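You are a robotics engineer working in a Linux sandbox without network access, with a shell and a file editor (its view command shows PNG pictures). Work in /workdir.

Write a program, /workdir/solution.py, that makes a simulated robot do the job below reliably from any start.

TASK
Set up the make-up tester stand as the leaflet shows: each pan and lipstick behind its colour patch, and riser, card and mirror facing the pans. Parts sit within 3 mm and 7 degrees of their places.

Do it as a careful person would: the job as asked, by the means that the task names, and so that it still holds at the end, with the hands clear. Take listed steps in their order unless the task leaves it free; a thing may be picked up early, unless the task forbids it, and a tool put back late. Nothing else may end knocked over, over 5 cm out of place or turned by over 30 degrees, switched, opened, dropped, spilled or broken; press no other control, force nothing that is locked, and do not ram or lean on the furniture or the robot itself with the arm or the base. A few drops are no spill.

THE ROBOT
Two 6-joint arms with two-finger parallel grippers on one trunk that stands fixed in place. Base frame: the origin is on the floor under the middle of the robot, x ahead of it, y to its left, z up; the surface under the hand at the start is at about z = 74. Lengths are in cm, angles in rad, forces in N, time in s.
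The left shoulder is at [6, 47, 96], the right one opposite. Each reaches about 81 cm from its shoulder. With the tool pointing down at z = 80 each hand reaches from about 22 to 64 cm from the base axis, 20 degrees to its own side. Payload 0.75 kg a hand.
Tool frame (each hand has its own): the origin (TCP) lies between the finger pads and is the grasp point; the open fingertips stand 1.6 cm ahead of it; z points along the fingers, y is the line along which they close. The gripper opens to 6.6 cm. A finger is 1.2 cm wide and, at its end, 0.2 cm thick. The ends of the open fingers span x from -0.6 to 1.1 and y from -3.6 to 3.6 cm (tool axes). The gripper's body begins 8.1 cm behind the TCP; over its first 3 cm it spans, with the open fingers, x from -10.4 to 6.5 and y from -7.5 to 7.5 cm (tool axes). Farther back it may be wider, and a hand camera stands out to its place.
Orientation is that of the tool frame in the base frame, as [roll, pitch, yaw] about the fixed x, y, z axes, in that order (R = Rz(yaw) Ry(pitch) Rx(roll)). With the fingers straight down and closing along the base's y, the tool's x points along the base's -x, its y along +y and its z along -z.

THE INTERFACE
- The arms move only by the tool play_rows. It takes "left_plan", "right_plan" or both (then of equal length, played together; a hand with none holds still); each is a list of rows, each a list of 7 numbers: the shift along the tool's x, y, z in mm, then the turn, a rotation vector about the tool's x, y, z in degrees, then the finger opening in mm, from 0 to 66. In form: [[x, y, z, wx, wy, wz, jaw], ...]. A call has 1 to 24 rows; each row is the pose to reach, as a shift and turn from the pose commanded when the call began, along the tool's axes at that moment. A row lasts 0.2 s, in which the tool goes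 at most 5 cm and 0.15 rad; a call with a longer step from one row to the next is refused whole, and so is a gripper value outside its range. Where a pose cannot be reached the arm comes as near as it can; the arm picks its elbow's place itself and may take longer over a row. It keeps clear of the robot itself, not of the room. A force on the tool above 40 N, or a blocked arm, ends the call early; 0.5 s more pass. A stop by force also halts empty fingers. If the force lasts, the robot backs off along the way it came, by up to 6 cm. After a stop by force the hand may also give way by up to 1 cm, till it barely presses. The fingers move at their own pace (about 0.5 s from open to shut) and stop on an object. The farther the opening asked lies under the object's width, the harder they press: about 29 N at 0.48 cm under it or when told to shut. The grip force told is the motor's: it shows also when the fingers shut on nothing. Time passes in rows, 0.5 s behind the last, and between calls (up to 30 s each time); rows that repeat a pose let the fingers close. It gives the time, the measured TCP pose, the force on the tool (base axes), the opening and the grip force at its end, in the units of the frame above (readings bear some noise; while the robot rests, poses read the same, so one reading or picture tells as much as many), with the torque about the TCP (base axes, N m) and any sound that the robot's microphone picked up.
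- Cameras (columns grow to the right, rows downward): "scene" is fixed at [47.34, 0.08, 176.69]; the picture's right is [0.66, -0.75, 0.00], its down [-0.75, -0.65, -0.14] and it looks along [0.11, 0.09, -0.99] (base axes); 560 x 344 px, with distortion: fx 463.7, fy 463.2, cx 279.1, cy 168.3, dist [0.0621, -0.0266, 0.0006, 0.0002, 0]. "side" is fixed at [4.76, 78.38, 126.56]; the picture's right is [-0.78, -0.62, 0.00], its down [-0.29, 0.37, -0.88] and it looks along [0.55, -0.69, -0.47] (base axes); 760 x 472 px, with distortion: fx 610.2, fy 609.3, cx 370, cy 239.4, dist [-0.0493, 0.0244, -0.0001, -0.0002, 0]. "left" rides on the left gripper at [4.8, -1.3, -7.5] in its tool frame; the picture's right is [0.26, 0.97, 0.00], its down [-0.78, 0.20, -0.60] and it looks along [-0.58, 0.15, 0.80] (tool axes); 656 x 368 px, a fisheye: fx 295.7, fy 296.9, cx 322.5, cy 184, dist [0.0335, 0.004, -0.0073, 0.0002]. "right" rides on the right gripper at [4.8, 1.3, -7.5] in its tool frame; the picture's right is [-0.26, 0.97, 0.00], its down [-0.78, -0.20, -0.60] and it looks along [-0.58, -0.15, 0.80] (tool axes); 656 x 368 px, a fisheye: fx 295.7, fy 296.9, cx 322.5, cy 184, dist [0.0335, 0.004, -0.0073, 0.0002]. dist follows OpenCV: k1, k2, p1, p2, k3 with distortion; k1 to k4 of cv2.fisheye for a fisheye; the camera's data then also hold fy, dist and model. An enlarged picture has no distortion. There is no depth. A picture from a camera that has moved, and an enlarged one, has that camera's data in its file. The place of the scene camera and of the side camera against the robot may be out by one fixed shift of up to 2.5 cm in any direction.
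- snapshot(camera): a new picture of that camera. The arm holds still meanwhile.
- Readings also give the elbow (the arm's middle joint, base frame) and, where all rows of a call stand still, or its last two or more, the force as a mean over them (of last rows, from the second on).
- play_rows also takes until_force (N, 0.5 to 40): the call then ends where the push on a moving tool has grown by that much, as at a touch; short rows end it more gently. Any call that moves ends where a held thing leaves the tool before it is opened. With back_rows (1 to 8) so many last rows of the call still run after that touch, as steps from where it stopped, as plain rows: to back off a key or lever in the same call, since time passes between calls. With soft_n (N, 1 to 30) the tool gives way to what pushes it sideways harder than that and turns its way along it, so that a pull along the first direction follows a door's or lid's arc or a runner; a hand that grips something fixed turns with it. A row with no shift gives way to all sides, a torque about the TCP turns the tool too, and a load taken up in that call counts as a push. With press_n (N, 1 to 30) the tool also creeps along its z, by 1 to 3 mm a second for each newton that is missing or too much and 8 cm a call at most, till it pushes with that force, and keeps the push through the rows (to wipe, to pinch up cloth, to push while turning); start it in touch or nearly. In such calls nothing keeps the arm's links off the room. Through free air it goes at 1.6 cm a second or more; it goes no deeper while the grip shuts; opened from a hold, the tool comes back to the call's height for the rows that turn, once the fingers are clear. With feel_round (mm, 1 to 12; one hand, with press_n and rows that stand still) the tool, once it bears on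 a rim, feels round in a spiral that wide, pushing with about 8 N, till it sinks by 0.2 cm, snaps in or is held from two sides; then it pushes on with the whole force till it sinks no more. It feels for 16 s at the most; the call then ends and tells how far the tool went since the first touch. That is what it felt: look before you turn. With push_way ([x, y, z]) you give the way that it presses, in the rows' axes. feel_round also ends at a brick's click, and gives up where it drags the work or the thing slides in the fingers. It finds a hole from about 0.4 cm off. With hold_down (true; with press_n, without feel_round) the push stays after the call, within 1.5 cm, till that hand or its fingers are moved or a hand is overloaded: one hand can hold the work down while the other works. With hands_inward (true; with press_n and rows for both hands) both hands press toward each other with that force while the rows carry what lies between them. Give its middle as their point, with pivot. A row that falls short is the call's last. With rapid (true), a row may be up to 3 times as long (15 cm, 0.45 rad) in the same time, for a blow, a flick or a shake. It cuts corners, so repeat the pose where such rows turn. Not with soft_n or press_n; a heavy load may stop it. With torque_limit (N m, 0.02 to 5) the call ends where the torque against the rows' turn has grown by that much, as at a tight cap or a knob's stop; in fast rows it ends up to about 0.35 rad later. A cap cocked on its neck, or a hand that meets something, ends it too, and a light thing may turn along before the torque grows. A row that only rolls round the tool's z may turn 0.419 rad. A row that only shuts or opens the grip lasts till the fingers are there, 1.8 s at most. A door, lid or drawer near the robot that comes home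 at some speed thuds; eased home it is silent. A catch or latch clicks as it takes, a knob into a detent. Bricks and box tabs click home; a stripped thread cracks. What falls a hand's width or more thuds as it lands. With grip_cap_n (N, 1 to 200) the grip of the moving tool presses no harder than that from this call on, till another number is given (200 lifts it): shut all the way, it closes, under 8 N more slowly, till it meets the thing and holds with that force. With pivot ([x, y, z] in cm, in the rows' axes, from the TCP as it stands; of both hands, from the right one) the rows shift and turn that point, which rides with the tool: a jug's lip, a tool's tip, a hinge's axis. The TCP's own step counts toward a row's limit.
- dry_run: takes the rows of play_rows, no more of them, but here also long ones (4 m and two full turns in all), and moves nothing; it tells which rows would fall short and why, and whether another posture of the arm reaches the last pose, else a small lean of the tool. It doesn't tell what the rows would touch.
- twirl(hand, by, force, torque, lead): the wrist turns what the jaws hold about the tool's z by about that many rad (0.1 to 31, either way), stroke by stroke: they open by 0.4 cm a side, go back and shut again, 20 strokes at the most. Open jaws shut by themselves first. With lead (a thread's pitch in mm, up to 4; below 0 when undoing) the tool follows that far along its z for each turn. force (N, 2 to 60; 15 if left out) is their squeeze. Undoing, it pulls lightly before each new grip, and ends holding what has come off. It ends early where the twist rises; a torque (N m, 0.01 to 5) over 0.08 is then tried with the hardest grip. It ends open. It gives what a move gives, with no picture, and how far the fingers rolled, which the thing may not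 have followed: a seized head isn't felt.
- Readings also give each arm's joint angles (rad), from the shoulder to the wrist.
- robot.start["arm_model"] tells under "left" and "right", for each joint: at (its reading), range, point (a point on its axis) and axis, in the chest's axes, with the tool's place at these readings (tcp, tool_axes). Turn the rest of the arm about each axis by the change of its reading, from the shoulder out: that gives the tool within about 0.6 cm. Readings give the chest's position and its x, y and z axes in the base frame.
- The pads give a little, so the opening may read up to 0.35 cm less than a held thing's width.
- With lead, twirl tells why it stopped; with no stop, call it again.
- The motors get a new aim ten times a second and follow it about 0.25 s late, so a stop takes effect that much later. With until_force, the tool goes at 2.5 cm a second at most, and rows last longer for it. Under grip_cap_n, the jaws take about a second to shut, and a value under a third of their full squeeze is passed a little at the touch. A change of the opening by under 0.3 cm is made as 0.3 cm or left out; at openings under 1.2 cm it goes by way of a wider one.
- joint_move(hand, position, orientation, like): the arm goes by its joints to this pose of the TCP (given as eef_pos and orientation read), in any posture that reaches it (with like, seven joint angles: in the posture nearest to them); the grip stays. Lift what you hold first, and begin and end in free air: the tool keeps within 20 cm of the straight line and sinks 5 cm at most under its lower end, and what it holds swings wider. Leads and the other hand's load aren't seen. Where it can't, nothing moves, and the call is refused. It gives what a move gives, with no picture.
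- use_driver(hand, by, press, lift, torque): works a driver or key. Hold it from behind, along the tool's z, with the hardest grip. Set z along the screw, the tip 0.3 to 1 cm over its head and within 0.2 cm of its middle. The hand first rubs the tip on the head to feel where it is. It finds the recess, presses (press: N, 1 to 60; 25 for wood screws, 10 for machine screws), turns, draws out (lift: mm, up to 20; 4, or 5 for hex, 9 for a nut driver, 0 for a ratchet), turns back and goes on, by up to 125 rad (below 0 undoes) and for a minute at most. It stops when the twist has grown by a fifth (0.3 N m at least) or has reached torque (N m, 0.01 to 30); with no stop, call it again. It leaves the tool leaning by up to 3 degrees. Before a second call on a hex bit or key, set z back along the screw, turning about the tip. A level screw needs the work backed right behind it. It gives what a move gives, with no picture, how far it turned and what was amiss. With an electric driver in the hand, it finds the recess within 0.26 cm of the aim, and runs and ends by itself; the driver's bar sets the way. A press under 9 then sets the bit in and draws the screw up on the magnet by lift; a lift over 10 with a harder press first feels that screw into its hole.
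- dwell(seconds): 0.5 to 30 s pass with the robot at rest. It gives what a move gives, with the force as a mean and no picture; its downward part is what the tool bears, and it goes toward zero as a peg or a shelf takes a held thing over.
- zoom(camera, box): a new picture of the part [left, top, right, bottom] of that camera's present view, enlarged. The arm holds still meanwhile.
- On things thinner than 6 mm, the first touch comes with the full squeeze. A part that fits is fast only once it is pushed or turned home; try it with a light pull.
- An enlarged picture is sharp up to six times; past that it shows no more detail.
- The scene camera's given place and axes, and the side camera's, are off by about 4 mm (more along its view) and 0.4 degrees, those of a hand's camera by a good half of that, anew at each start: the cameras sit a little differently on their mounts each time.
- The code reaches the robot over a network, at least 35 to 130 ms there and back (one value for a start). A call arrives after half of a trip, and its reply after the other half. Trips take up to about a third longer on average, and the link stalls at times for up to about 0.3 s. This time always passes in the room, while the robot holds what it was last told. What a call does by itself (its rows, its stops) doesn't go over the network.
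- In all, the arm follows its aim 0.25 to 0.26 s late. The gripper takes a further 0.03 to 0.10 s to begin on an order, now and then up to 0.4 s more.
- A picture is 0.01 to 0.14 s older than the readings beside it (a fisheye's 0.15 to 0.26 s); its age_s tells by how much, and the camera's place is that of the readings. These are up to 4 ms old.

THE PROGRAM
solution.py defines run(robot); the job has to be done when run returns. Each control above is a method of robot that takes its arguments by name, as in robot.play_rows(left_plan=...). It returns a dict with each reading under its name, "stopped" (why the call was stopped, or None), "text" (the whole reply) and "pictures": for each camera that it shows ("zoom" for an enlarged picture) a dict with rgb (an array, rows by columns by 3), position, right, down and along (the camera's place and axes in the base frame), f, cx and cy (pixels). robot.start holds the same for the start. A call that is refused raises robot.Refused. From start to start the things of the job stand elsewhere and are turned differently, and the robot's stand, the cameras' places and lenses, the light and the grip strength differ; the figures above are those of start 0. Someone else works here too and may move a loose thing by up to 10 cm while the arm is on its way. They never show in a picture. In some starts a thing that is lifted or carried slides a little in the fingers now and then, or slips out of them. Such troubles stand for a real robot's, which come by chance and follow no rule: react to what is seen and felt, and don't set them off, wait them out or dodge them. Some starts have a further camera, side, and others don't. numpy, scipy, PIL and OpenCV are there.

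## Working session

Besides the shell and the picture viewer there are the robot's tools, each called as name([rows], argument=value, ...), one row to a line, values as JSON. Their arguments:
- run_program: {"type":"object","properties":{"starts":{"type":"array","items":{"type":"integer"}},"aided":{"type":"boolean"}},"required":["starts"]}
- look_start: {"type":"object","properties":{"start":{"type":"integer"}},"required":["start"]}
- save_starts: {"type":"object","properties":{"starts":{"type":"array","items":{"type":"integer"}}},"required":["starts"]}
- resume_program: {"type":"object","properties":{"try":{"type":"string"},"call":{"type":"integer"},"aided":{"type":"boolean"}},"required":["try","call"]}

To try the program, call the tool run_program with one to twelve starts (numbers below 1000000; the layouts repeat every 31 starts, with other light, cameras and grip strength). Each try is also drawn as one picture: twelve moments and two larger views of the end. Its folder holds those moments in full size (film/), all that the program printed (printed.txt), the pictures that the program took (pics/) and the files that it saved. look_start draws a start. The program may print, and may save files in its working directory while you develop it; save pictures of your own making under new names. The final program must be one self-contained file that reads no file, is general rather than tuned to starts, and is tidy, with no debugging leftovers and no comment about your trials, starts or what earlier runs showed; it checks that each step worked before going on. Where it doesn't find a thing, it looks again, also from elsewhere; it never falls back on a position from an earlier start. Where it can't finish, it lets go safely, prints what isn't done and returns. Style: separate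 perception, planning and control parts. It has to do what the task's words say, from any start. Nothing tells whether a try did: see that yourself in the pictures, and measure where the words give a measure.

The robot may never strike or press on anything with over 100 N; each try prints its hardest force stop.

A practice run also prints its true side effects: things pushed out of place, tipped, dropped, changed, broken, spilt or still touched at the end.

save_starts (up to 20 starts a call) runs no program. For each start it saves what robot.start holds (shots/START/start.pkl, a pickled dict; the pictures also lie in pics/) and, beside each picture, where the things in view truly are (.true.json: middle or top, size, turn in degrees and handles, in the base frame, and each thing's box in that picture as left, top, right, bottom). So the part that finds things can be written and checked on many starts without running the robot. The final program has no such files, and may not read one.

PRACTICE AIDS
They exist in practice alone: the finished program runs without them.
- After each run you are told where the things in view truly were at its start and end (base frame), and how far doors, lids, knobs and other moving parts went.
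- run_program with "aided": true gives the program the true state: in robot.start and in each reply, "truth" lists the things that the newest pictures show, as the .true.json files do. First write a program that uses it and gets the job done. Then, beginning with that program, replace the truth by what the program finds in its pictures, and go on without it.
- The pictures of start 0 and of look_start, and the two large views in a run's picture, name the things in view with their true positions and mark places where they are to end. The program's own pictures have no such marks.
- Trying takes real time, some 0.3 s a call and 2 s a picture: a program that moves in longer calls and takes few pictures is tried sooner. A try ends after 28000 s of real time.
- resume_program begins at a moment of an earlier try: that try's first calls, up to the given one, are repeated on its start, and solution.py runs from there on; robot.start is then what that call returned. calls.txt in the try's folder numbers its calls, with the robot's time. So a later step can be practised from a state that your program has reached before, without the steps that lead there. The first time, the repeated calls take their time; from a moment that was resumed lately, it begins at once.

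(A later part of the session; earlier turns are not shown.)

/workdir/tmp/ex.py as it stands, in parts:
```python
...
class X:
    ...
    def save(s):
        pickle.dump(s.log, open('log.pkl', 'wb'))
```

View /workdir/tmp/m1.png

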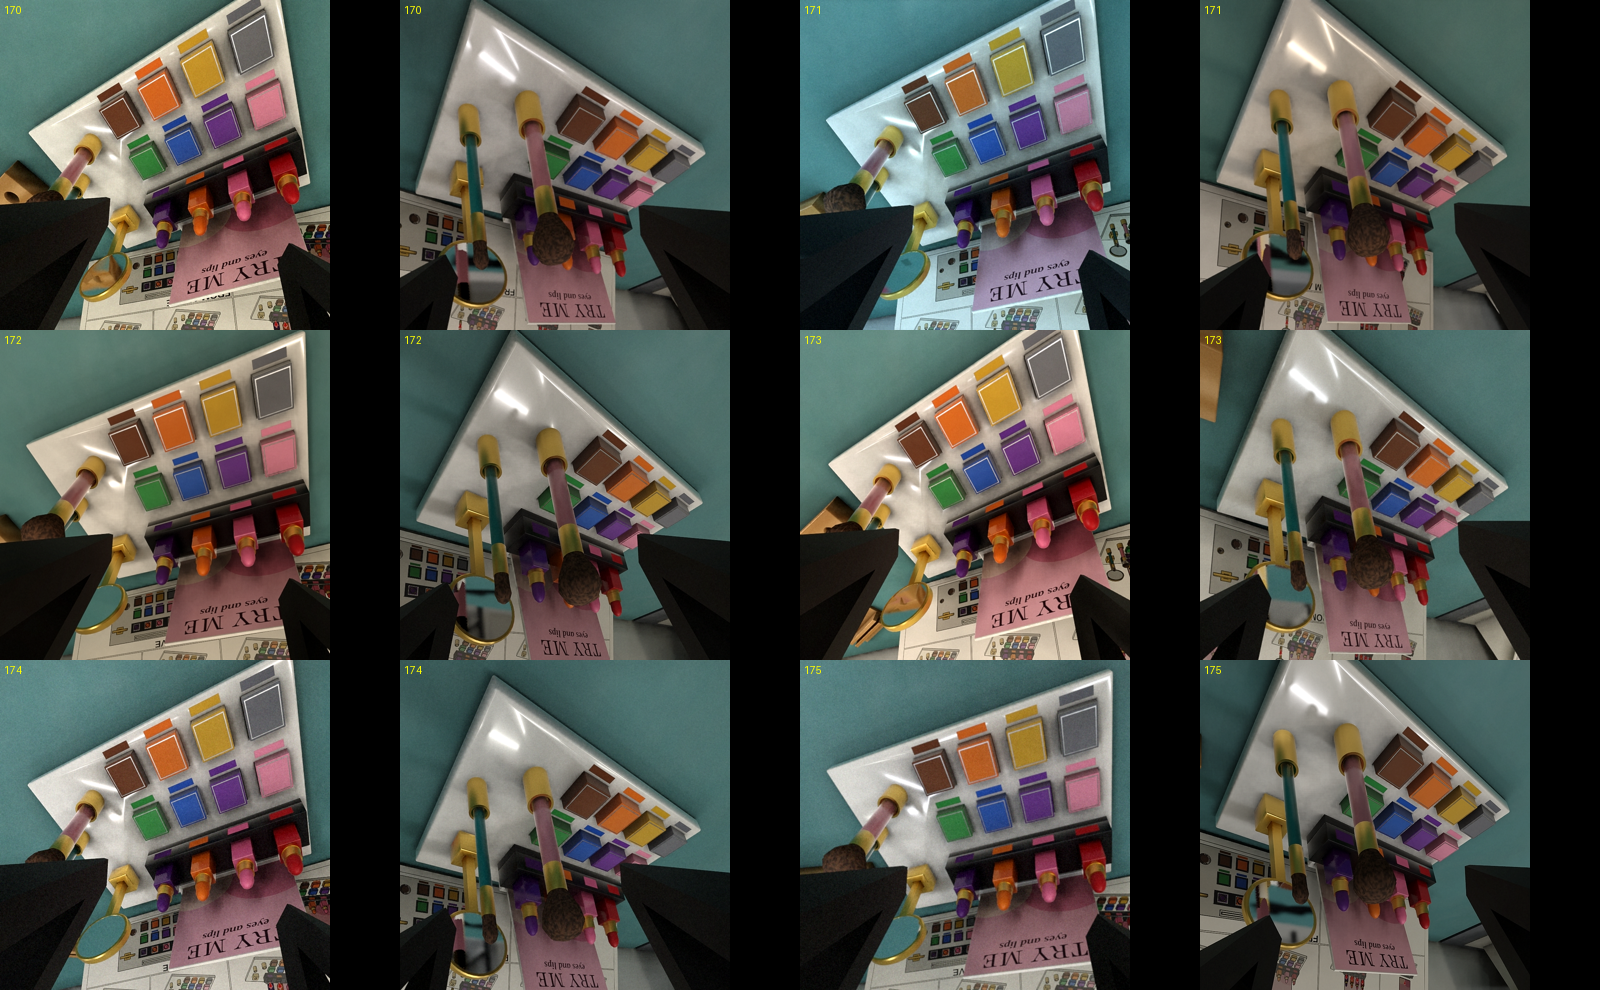

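View /workdir/tmp/m2.png

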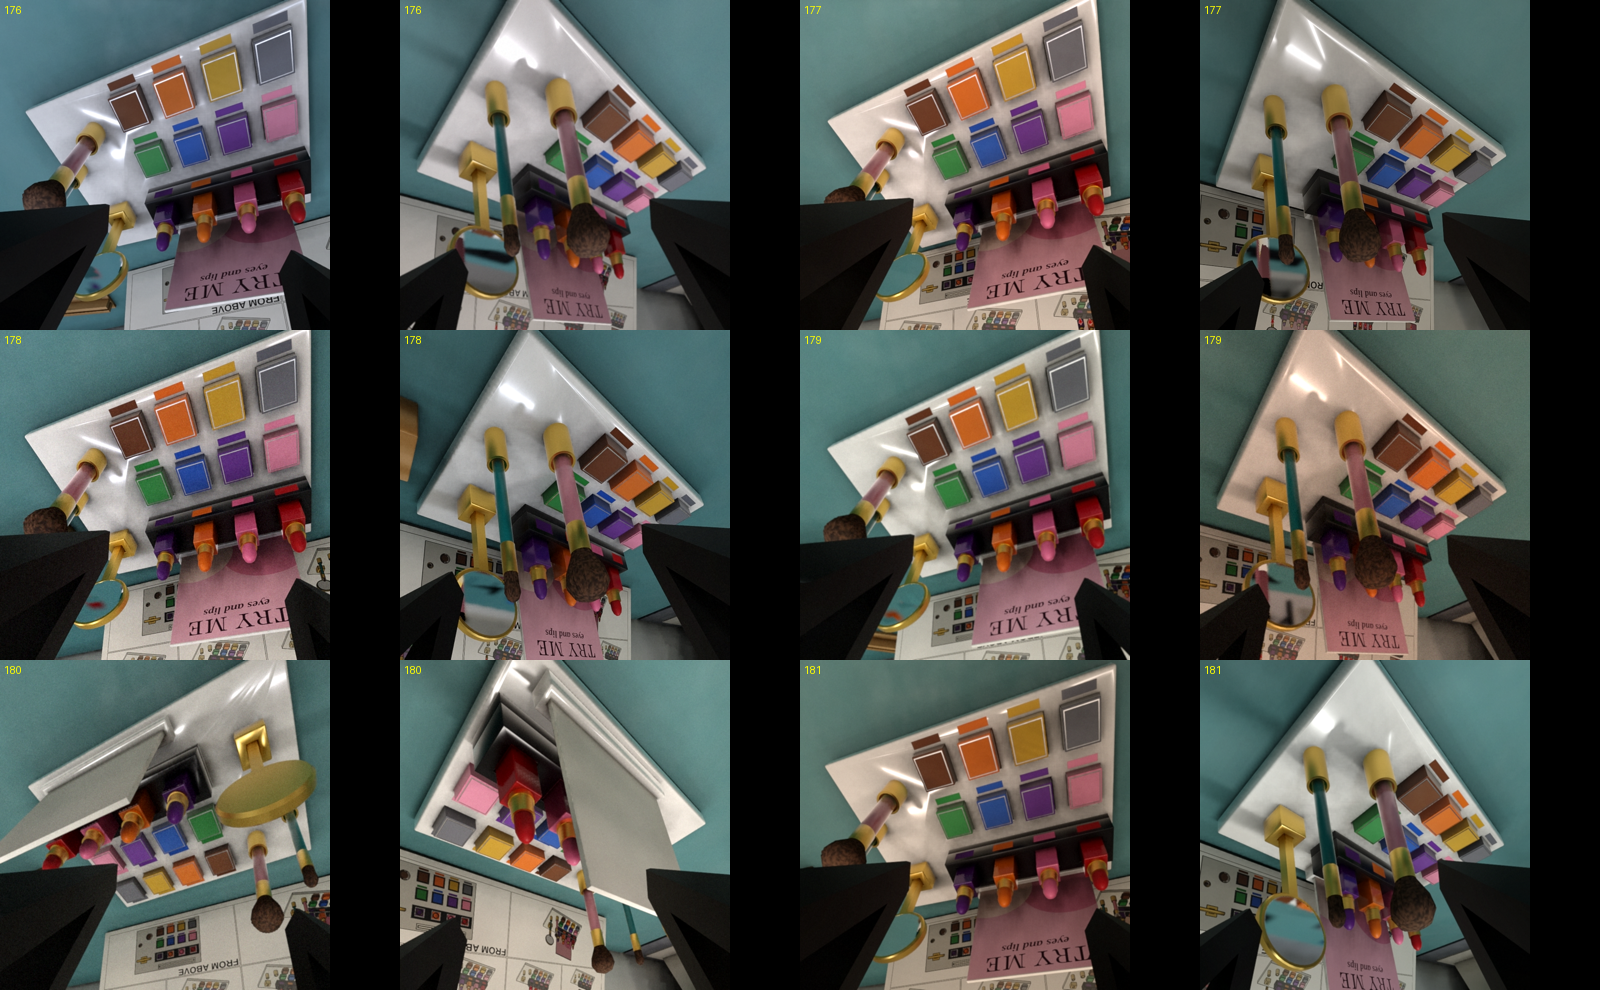

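```bash
cd /workdir && head -5 runs/047_start180/calls.txt | cut -c1-250; wc -l runs/047_start180/calls.txt; cat runs/047_start180/printed.txt; ls runs/047_start180/pics | grep png | tr '\n' ' '; ls runs/047_start180/film; cat src/p60_control.py
```

```text
1 0.5 s zoom
2 0.6 s zoom
3 5.3 s play_rows
4 10.6 s play_rows
5 12.0 s play_rows
551 runs/047_start180/calls.txt
Trouble: the left arm was stopped: stopped in row 4 (left hand): the force on the tool passed its limit at 47 N (the readings are from after the stop); the commanded pose is now the measured one.
Trouble: the left arm was stopped: stopped in row 5 (left hand): the force on the tool passed its limit at 40 N (the readings are from after the stop); the commanded pose is now the measured one.
Trouble: the card is not where it was.
Trouble: the card is not where it was.
All parts are in place.
000_left.png 000_right.png 000_scene.png 000_side.png 001_zoom.png 002_zoom.png 008_zoom.png 012_zoom.png 018_zoom.png 022_zoom.png 026_zoom.png 029_zoom.png 035_zoom.png 037_zoom.png 046_zoom.png 047_zoom.png 052_zoom.png 053_zoom.png 059_zoom.png 060_zoom.png 064_zoom.png 066_zoom.png 075_zoom.png 076_zoom.png 080_zoom.png 081_zoom.png 087_zoom.png 088_zoom.png 093_zoom.png 094_zoom.png 098_zoom.png 100_zoom.png 105_zoom.png 108_zoom.png 114_zoom.png 117_zoom.png 123_zoom.png 124_zoom.png 128_zoom.png 129_zoom.png 135_zoom.png 136_zoom.png 140_zoom.png 142_zoom.png 150_zoom.png 151_zoom.png 155_zoom.png 156_zoom.png 160_zoom.png 161_zoom.png 165_zoom.png 167_zoom.png 174_zoom.png 175_zoom.png 179_zoom.png 180_zoom.png 186_zoom.png 187_zoom.png 189_zoom.png 192_zoom.png 198_zoom.png 199_zoom.png 204_zoom.png 205_zoom.png 209_zoom.png 210_zoom.png 212_zoom.png 214_zoom.png 220_zoom.png 221_zoom.png 225_zoom.png 226_zoom.png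 232_zoom.png 233_zoom.png 235_zoom.png 237_zoom.png 243_zoom.png 244_zoom.png 248_zoom.png 249_zoom.png 254_zoom.png 255_zoom.png 259_zoom.png 262_zoom.png 264_zoom.png 273_zoom.png 274_zoom.png 278_zoom.png 279_zoom.png 289_zoom.png 290_zoom.png 294_zoom.png 296_zoom.png 303_zoom.png 306_zoom.png 310_zoom.png 313_zoom.png 315_zoom.png 326_zoom.png 328_zoom.png 331_zoom.png 343_zoom.png 344_zoom.png 349_zoom.png 350_zoom.png 357_zoom.png 358_zoom.png 361_zoom.png 362_zoom.png 367_zoom.png 369_zoom.png 377_zoom.png 378_zoom.png 382_zoom.png 383_zoom.png 389_zoom.png 390_zoom.png 392_zoom.png 394_zoom.png 401_zoom.png 402_zoom.png 407_zoom.png 408_zoom.png 413_zoom.png 414_zoom.png 424_zoom.png 425_zoom.png 431_zoom.png 433_zoom.png 440_zoom.png 441_zoom.png 445_zoom.png 446_zoom.png 453_zoom.png 454_zoom.png 457_zoom.png 459_zoom.png 465_zoom.png 466_zoom.png 470_zoom.png 471_zoom.png 477_zoom.png 478_zoom.png 481_zoom.png 483_zoom.png 489_zoom.png 491_zoom.png 493_zoom.png 495_zoom.png 507_zoom.png 508_zoom.png 512_zoom.png 513_zoom.png 517_zoom.png 518_zoom.png 521_zoom.png 522_zoom.png 526_zoom.png 528_zoom.png 531_zoom.png 536_zoom.png 537_zoom.png 541_zoom.png 542_zoom.png 545_zoom.png 546_zoom.png 549_zoom.png 550_zoom.png 555_zoom.png 557_zoom.png 559_zoom.png 564_zoom.png 566_zoom.png 568_zoom.png 576_zoom.png 577_zoom.png 581_zoom.png 582_zoom.png 590_zoom.png 591_zoom.png 594_zoom.png 595_zoom.png 599_zoom.png 602_zoom.png 00_0s.png
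01_80s.png
02_114s.png
03_168s.png
04_241s.png
05_304s.png
06_419s.png
07_530s.png
08_745s.png
09_1031s.png
10_1145s.png
11_1311s.png
# ---------------------------------------------------------------------------
# Control: one arm
# ---------------------------------------------------------------------------

WIDE_BOX = [100, 0, 550, 200]
STILL = 0.0005


class Trouble(Exception):
    """A step did not work out."""


def eased(count):
    share = np.arange(1, count + 1) / count
    return share - 0.6 * np.sin(2 * np.pi * share) / (2 * np.pi)


class Arm:
    """One arm with its hand and camera. aim is the posture whose pose was commanded last."""

    def __init__(self, robot, name):
        self.robot, self.name = robot, name
        self.chain = Chain(robot.start['arm_model'][name], robot.start['chest position'])
        self.read(robot.start)
        self.calibration, self.band = Calibration(self.chain, self.joints), DeadBand(self.chain)
        self.aim, self.ways, self.jaw = self.joints, np.zeros(6), WIDEST
        self.load, self.grasp, self.anchored = None, None, False
        self.mount = mount_from_fingers(self.zoom(WIDE_BOX), self.chain.tool(self.joints), round(self.width, 1))

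    def read(self, reply):
        """Takes the joints from the readings, refined by the finer reading of the tool's place."""
        joints = np.array(reply[f'{self.name}_joint angles'])[JOINTS]
        slope = self.chain.jacobian(joints)[:3]
        miss = carry(inverse(self.chain.tool(joints)), reply[f'{self.name}_eef_pos'])
        self.joints = joints + np.linalg.solve(slope.T @ slope + 400 * np.eye(6), slope.T @ miss)
        self.width = reply[f'{self.name}_gripper_width']

    @property
    def pose(self):
        return self.calibration.frames(self.joints)[1]

    def bodies(self, loaded=True):
        """The forearm, the hand and, if loaded, what it holds."""
        forearm, tool = self.calibration.frames(self.joints)
        fingers = finger_shape(round(self.grasp.width if self.load else self.width, 1))
        bodies = [(FOREARM, forearm), (palm_shape(self.chain.side), tool), (fingers, tool)]
        return [*bodies, (self.load.shape, self.load.pose)] if self.load and loaded else bodies

    def zoom(self, box):
        return self.robot.zoom(camera=self.name, box=box)['pictures']['zoom']

    def view(self, points=None):
        """A new view from the hand's camera: a wide one, or one of these points."""
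        self.calibration.move_to(self.joints)
        camera = self.pose @ self.mount
        plain = self.robot.start['pictures'][self.name]
        view = View(self.zoom(WIDE_BOX if points is None else box_around(plain, carry(inverse(camera), points))))
        view.pose = camera
        return view

    def play(self, aims, **options):
        """Commands these postures in turn."""
        postures, last = [], self.aim
        for aim in aims:
            step = six_of(inverse(self.chain.tool(last)) @ self.chain.tool(aim))
            postures += list(np.linspace(last, aim, int(max(length(step[:3]) / 4.3, length(step[3:]) / 0.13)) + 2)[1:])
            last = aim
        for first in range(0, len(postures), 24):
            batch, back = postures[first:first + 24], inverse(self.chain.tool(self.aim))
            steps = [six_of(back @ self.chain.tool(aim)) for aim in batch]
            rows = [np.r_[10 * step[:3], np.degrees(step[3:]), 10 * self.jaw].round(4).tolist() for step in steps]
            reply = self.robot.play_rows(**{f'{self.name}_plan': rows}, **options)
            self.read(reply)
            self.aim = batch[-1]
            if reply['stopped']:
                self.aim, self.ways = self.joints, np.zeros(6)
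                self.band.blur(2)
            if self.load and self.jaw == 0 and self.width < 0.4 * self.grasp.width:
                part = self.load
                part.lose()
                self.let_go(self.grasp.opening)
                raise Trouble(f'the {part.name} slipped out of the fingers')
            if reply['stopped']:
                raise Trouble(f"the {self.name} arm was stopped: {reply['stopped']}")

    def follow(self, path, trust):
        """Leads the joints along a path of postures and tells whether the tool ended within trust of its goal.

        Such a miss is put down to the joints, and learnt from; a greater one means that the hand bears on something.
        """
        start, last, ways, aims = self.joints, self.joints, np.zeros(6), []
        for posture in path:
            moving = np.abs(posture - last) > STILL
            ways = np.where(moving, np.sign(posture - last), ways)
            if not aims and (ways != self.ways).any():
                aims.append(last + self.band.lead(last, 0.9 * ways))
            last = np.where(moving, posture, last)
            aims.append(last + self.band.lead(last, ways))
        self.ways = ways
        self.band.blur(length(last - start))
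        self.play(aims + aims[-1:])
        free = length((self.chain.tool(last) - self.chain.tool(self.joints))[:3, 3]) < trust
        if free:
            self.band.learn(self.joints, ways, last - self.joints)
        return free

    def sweep(self, corners):
        """Goes through these postures at an even pace, starting and ending gently."""
        corners = np.array([self.joints, *corners])
        marks = np.cumsum([0, *(self.chain.travel(*pair) + 1e-3 for pair in zip(corners, corners[1:]))])
        at = marks[-1] * eased(int(marks[-1] / 2.5) + 3)
        if not self.follow(np.column_stack([np.interp(at, marks, column) for column in corners.T]), 3.2):
            self.follow([self.joints], 0)
            raise Trouble(f'the {self.name} arm met something')

    def glide(self, poses, pace=1.2, trust=2.0):
        """Takes the tool through these poses in straight lines, by about pace a row."""
        path = []
        for start, end in zip([self.pose, *poses], poses):
            step = six_of(inverse(start) @ end)
            count = int((length(step[:3]) + 12 * length(step[3:])) / pace) + 2
            path += [self.calibration.solve(between(start, end, share)) for share in eased(count)]
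        return self.follow(path, trust)

    def straight(self, pose, pace=1.2, trust=2.0):
        return self.glide([pose], pace, trust)

    def home_in(self, pose, within, tries=3, trust=2.0):
        """Takes the tool to pose and corrects till the readings have it within this distance, on the level."""
        for _ in range(tries):
            if not self.straight(pose, trust=trust):
                raise Trouble(f'the {self.name} hand met something')
            if length((carry(self.pose, FINGERTIP) - carry(pose, FINGERTIP)) * (1, 1, 0.4)) < within:
                break

    def set_jaw(self, opening, **options):
        self.jaw = min(opening, WIDEST)
        self.play([self.aim] * 3, **options)

    def clear_view(self):
        """Opens empty fingers wide, out of the camera's way."""
        if self.load is None and self.jaw < WIDEST:
            self.set_jaw(WIDEST)

    def let_go(self, opening, back=STANDOFF):
        """Opens the fingers and draws them back."""
        self.load = None
        self.set_jaw(opening)
        self.straight(self.pose @ shifted(z=-back))
```

View /workdir/runs/047_start180/film.png

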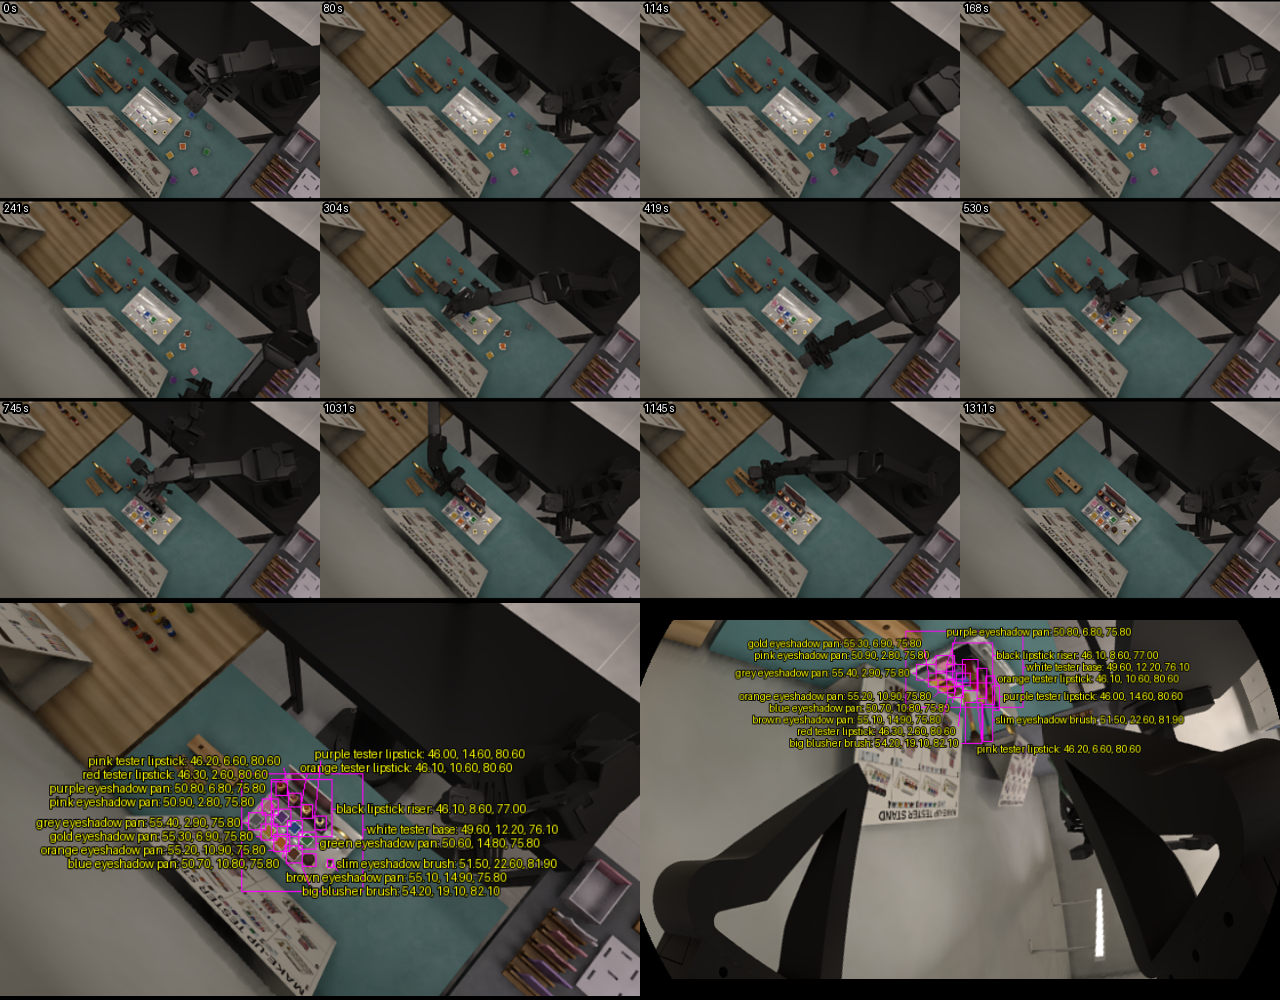

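```bash
cd /workdir && sed -n 84,116p runs/047_start180/calls.txt | tr '\n' ';'; echo; sed -n 225,325p runs/047_start180/calls.txt | tr '\n' ';'; echo; cat runs/047_start180/pics/098_zoom.json | head -c 900; python3 - <<'EOF'
from PIL import Image,ImageDraw,ImageOps
import glob
ns=[98,100,105,108,114,117,259,262,264,273,274,278,279,289,290,294,296,303,306,310,313,315,326,328,331,343,344,349]
W,H=400,200
m=Image.new('RGB',(W*4,H*7))
for i,n in enumerate(ns):
    im=ImageOps.autocontrast(Image.open(f'runs/047_start180/pics/{n:03d}_zoom.png').convert('RGB'),cutoff=0.3,preserve_tone=True); im.thumbnail((W,H)); ImageDraw.Draw(im).text((4,4),str(n),fill='yellow'); m.paste(im,(i%4*W,i//4*H))
m.save('tmp/m.png')
EOF
```

```text
84 226.2 s play_rows;85 226.2 s zoom;86 228.5 s play_rows;87 228.6 s zoom;88 230.5 s play_rows;89 231.6 s play_rows;90 233.8 s play_rows;91 239.5 s play_rows;92 240.5 s play_rows;93 240.5 s zoom;94 243.8 s play_rows;95 243.8 s zoom;96 246.1 s play_rows;97 247.4 s play_rows;98 249.0 s play_rows;99 254.4 s play_rows;100 254.5 s zoom;101 255.5 s zoom;102 258.3 s play_rows;103 259.6 s play_rows;104 261.0 s play_rows;105 261.1 s zoom;106 262.1 s zoom;107 266.4 s play_rows;108 267.9 s play_rows;109 269.1 s play_rows;110 271.5 s play_rows;111 271.5 s zoom;112 272.9 s zoom;113 280.8 s play_rows;114 285.4 s play_rows;115 285.4 s zoom;116 287.6 s play_rows;
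225 510.7 s play_rows;226 513.3 s play_rows;227 513.3 s zoom;228 515.7 s play_rows;229 515.8 s zoom;230 517.6 s play_rows;231 518.9 s play_rows;232 520.5 s play_rows;233 526.1 s play_rows;234 529.7 s play_rows;235 535.1 s play_rows;236 536.1 s play_rows;237 536.1 s zoom;238 537.4 s zoom;239 540.0 s play_rows;240 541.3 s play_rows;241 542.7 s play_rows;242 542.8 s zoom;243 544.1 s zoom;244 547.4 s play_rows;245 549.0 s play_rows;246 550.5 s play_rows;247 552.1 s play_rows;248 553.6 s play_rows;249 555.4 s play_rows;250 556.8 s play_rows;251 559.1 s play_rows;252 559.2 s zoom;253 560.4 s zoom;254 575.6 s play_rows;255 581.0 s play_rows;256 584.2 s play_rows;257 584.3 s zoom;258 588.3 s play_rows;259 588.4 s zoom;260 593.9 s play_rows;261 596.3 s play_rows;262 601.7 s play_rows;263 603.8 s play_rows;264 606.0 s play_rows;265 606.1 s zoom;266 624.0 s play_rows;267 625.1 s play_rows;268 625.1 s zoom;269 634.4 s play_rows;270 636.6 s play_rows;271 636.7 s zoom;272 657.0 s play_rows;273 659.2 s play_rows;274 659.3 s zoom;275 663.3 s play_rows;276 663.4 s zoom;277 667.1 s play_rows;278 668.5 s play_rows;279 670.5 s play_rows;280 676.5 s play_rows;281 681.8 s play_rows;282 687.2 s play_rows;283 690.2 s play_rows;284 693.6 s play_rows;285 695.0 s play_rows;286 695.0 s zoom;287 702.0 s play_rows;288 702.0 s zoom;289 705.8 s play_rows;290 705.9 s zoom;291 709.0 s play_rows;292 710.4 s play_rows;293 711.7 s play_rows;294 714.3 s play_rows;295 719.7 s play_rows;296 724.3 s play_rows;297 729.9 s play_rows;298 731.6 s play_rows;299 737.2 s play_rows;300 738.8 s play_rows;301 740.5 s play_rows;302 740.6 s zoom;303 742.2 s zoom;304 744.9 s play_rows;305 746.2 s play_rows;306 747.6 s play_rows;307 747.6 s zoom;308 749.1 s zoom;309 752.7 s play_rows;310 754.5 s play_rows;311 756.2 s play_rows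;312 757.8 s play_rows;313 762.8 s play_rows;314 764.7 s play_rows;315 764.8 s zoom;316 766.1 s zoom;317 768.9 s play_rows;318 771.1 s play_rows;319 771.1 s zoom;320 772.5 s zoom;321 785.5 s play_rows;322 788.0 s play_rows;323 792.1 s play_rows;324 792.1 s zoom;325 795.3 s play_rows;
{"position": [53.1, 34.05, 85.59], "right": [-0.4656, 0.881, -0.0851], "down": [0.3256, 0.2599, 0.9091], "along": [0.823, 0.3955, -0.4079], "f": 299.8, "cx": 322.2, "cy": 452.3, "age_s": 0.242}
```

View /workdir/tmp/m.png

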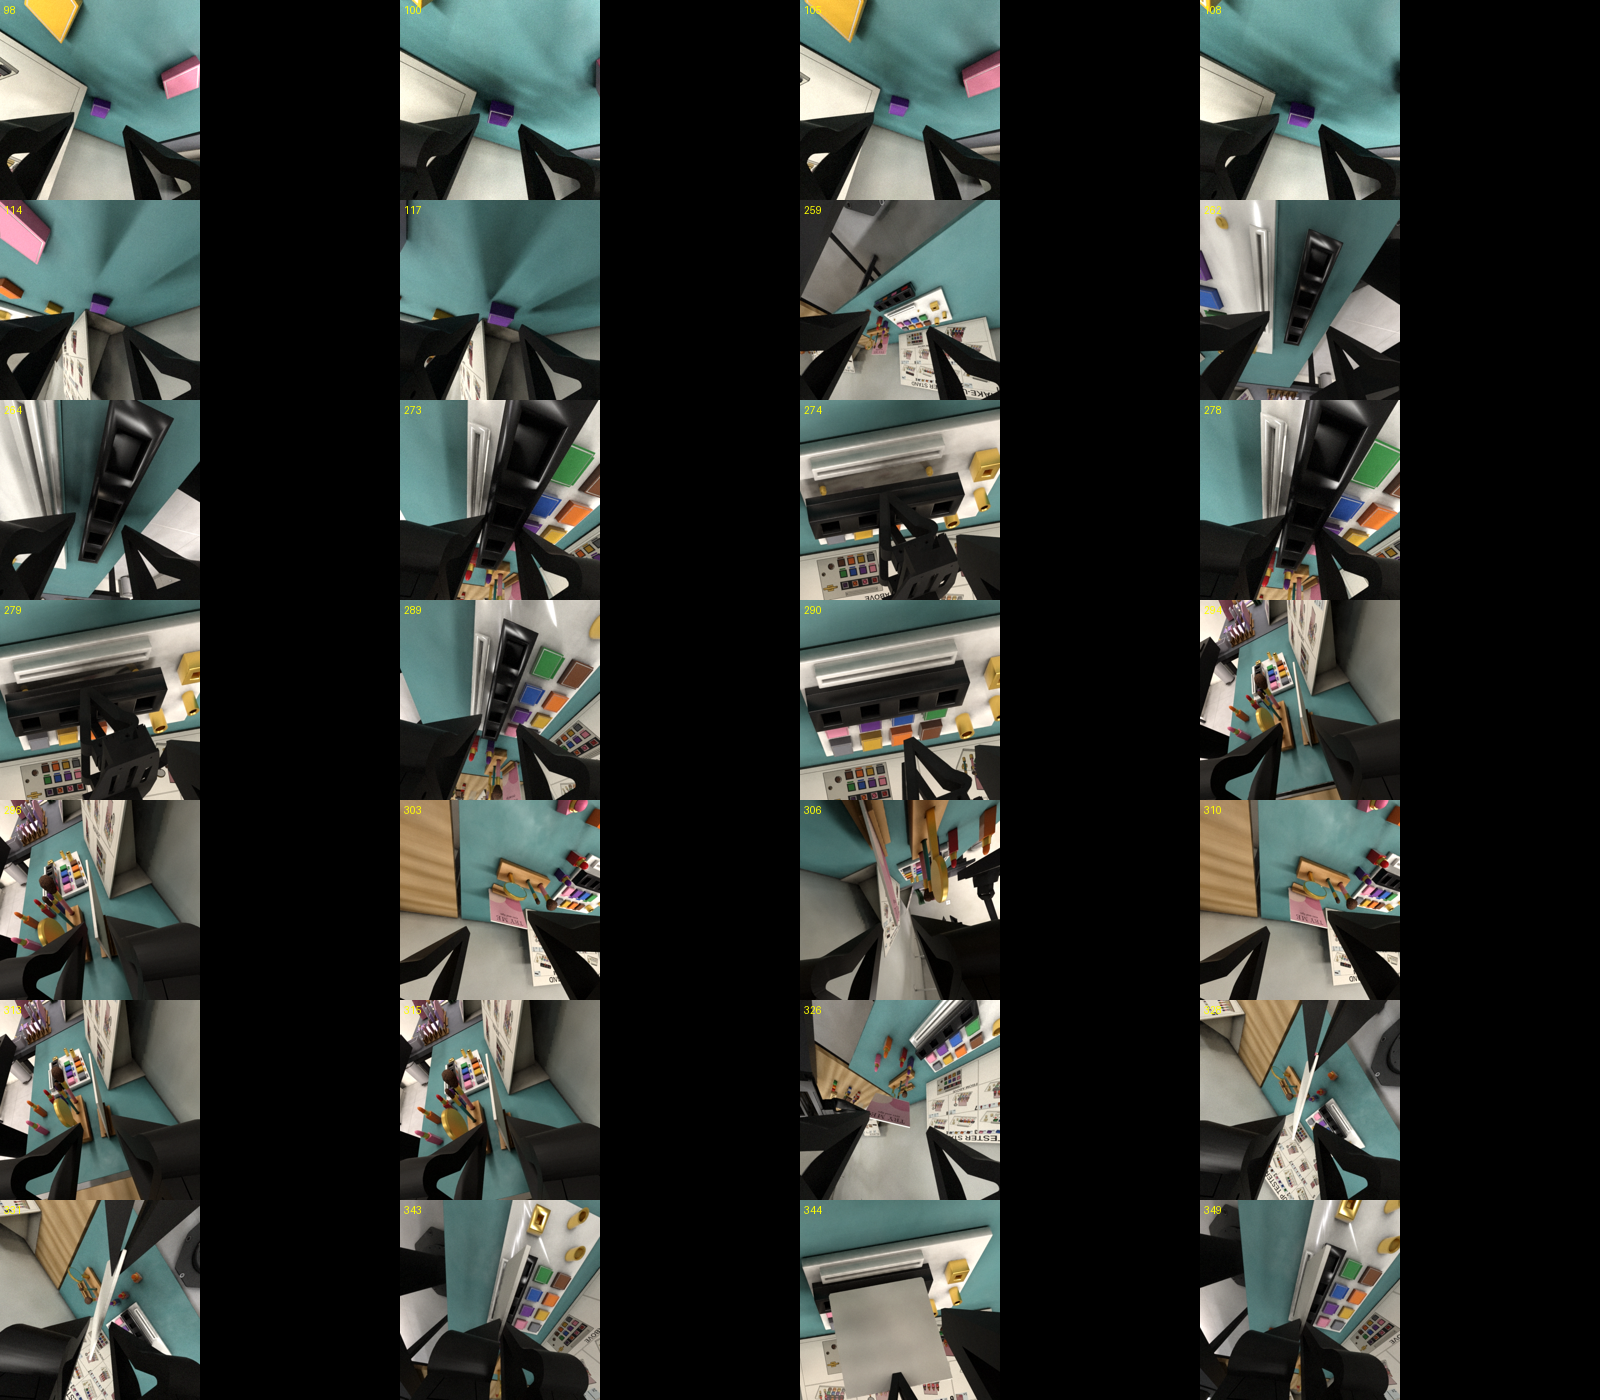

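```bash
cd /workdir && sed -n 70,95p runs/047_start180/calls.txt | tr '\n' ';'; echo; for n in 098 100 105 108 114 117; do cat runs/047_start180/pics/${n}_zoom.json; echo; done; grep -n "def leaflet_shape" -A22 src/p20_parts.py; grep -n "def palm_shape" -A22 src/p20_parts.py; grep -n "^WALL\|^TABLE\|^TRUNK\|^FOREARM\|^SPOT\|^WORK_AREA" src/*.py; python3 - <<'EOF'
from PIL import Image,ImageDraw,ImageOps
m=Image.new('RGB',(1600,1000))
for i,n in enumerate([98,100,108]):
    im=ImageOps.autocontrast(Image.open(f'runs/047_start180/pics/{n:03d}_zoom.png').convert('RGB'),cutoff=0.3,preserve_tone=True); im.thumbnail((530,530)); ImageDraw.Draw(im).text((4,4),str(n),fill='yellow'); m.paste(im,(i*530,0))
im=Image.open('runs/047_start180/pics/000_side.png').convert('RGB'); m.paste(im,(0,528))
im=Image.open('runs/047_start180/film/04_241s.png').convert('RGB'); print(im.size); im=ImageOps.autocontrast(im.resize((768,472))); m.paste(im,(780,528))
m.save('tmp/m.png')
EOF
```

```text
70 198.1 s zoom;71 202.2 s play_rows;72 203.5 s play_rows;73 205.7 s play_rows;74 205.8 s zoom;75 207.0 s zoom;76 215.1 s play_rows;77 216.4 s play_rows;78 216.5 s zoom;79 219.0 s play_rows;80 219.1 s zoom;81 220.9 s play_rows;82 222.0 s play_rows;83 224.2 s play_rows;84 226.2 s play_rows;85 226.2 s zoom;86 228.5 s play_rows;87 228.6 s zoom;88 230.5 s play_rows;89 231.6 s play_rows;90 233.8 s play_rows;91 239.5 s play_rows;92 240.5 s play_rows;93 240.5 s zoom;94 243.8 s play_rows;95 243.8 s zoom;
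{"position": [53.1, 34.05, 85.59], "right": [-0.4656, 0.881, -0.0851], "down": [0.3256, 0.2599, 0.9091], "along": [0.823, 0.3955, -0.4079], "f": 299.8, "cx": 322.2, "cy": 452.3, "age_s": 0.242}
{"position": [55.28, 35.14, 82.05], "right": [-0.4307, 0.8999, -0.0673], "down": [0.3289, 0.2259, 0.9169], "along": [0.8404, 0.3728, -0.3932], "f": 299.8, "cx": 322.2, "cy": 452.3, "age_s": 0.229}
{"position": [52.41, 34.33, 84.33], "right": [-0.4294, 0.8987, -0.09], "down": [0.2478, 0.2132, 0.945], "along": [0.8685, 0.3834, -0.3142], "f": 299.8, "cx": 322.2, "cy": 452.3, "age_s": 0.254}
{"position": [54.85, 34.9, 80.87], "right": [-0.4272, 0.8993, -0.094], "down": [0.2362, 0.2114, 0.9485], "along": [0.8728, 0.383, -0.3027], "f": 299.8, "cx": 322.2, "cy": 452.3, "age_s": 0.237}
{"position": [59.05, 50.98, 83.16], "right": [0.9036, 0.4014, -0.1498], "down": [0.2421, -0.1898, 0.9515], "along": [0.3535, -0.896, -0.2687], "f": 299.8, "cx": 322.2, "cy": 452.3, "age_s": 0.255}
{"position": [59.66, 48.08, 79.88], "right": [0.9018, 0.4084, -0.1407], "down": [0.235, -0.1907, 0.9531], "along": [0.3624, -0.8926, -0.268], "f": 299.8, "cx": 322.2, "cy": 452.3, "age_s": 0.229}
81:def leaflet_shape():
82-    return Shape([block('white', 42, 0.3, low, high, (0, 0.15), high < 20).moved(turned('x', -15))
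83-                  for low, high in ((0.1, 3), (3, 12), (12, 31.2))], step=0.5)
84-
85-
86-TABLE = (Shape([block('table', 200, 200, -3, 0, outlined=False)]), shifted(50, 0, TABLE_Z))
87-WALL = Shape([block('white', 120, 2, 0, 60, (0, 14.5), False)])
88-TRUNK = (Shape([block('black', 34, 130, 0, 11, outlined=False)]), shifted(2, 0, TABLE_Z))
89-FOREARM = Shape([block('black', 5.5, 5.5, -26, 2.5, outlined=False)])
90-SPOT = Shape([lathed('table', [(3.2, 0.5), (3.2, 4)], outlined=False)])
91-FINGERTIP, WIDEST = np.array([0.38, 0.0, 1.7]), 6.6
92-
93-
94-@functools.lru_cache(maxsize=2)
95-def palm_shape(side):
96-    """The gripper without its fingers, in the tool's axes; side is the sign of the camera's y."""
97-    return Shape([block('black', 5.4, 15, -11, -8.1, (0.15, 0), False),
98-                  block('black', 2.8, 2.8, -9.7, -6.9, (5.3, 1.4 * side), False),
99-                  block('black', 5.6, 6, -14, -8.1, (-7.8, 0), False),
100-                  block('black', 10, 6, -14, -10, (-2, 0), False), block('black', 6, 6, -22, -11, outlined=False)])
101-
102-
103-@functools.lru_cache(maxsize=64)
95:def palm_shape(side):
96-    """The gripper without its fingers, in the tool's axes; side is the sign of the camera's y."""
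97-    return Shape([block('black', 5.4, 15, -11, -8.1, (0.15, 0), False),
98-                  block('black', 2.8, 2.8, -9.7, -6.9, (5.3, 1.4 * side), False),
99-                  block('black', 5.6, 6, -14, -8.1, (-7.8, 0), False),
100-                  block('black', 10, 6, -14, -10, (-2, 0), False), block('black', 6, 6, -22, -11, outlined=False)])
101-
102-
103-@functools.lru_cache(maxsize=64)
104-def finger_shape(opening):
105-    """Both fingers in the tool's axes; only their wedges are outlined."""
106-    solids = []
107-    for side in (-1, 1):
108-        wedge = [(x, y, 1.7) for x in (-0.12, 0.88) for y in (0.027, 0.196)]
109-        wedge += [(x, y, -3.5) for x in (-1.22, 1.98) for y in (0.497, 2.27)]
110-        root = [(x, y, z) for x, z in ((-1.3, -3.4), (2.1, -3.4), (-2.2, -4.2), (2.95, -4.2), (-2.2, -8.1), (2.4, -8.1),
111-                                       (2.95, -5.4)) for y in (0.49, 2.55)]
112-        solids += [Solid('black', [(x, side * (opening / 2 + y), z) for x, y, z in corners], corners is wedge)
113-                   for corners in (wedge, root)]
114-    return Shape(solids, step=0.15)
115-
116-
src/p00_head.py:14:TABLE_Z = 74.0
src/p20_parts.py:86:TABLE = (Shape([block('table', 200, 200, -3, 0, outlined=False)]), shifted(50, 0, TABLE_Z))
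src/p20_parts.py:87:WALL = Shape([block('white', 120, 2, 0, 60, (0, 14.5), False)])
src/p20_parts.py:88:TRUNK = (Shape([block('black', 34, 130, 0, 11, outlined=False)]), shifted(2, 0, TABLE_Z))
src/p20_parts.py:89:FOREARM = Shape([block('black', 5.5, 5.5, -26, 2.5, outlined=False)])
src/p20_parts.py:90:SPOT = Shape([lathed('table', [(3.2, 0.5), (3.2, 4)], outlined=False)])
src/p35_survey.py:5:WORK_AREA = np.array([(x, y, z) for x in (24, 84) for y in (-36, 60) for z in (TABLE_Z, TABLE_Z + 8)])
(640, 400)
```

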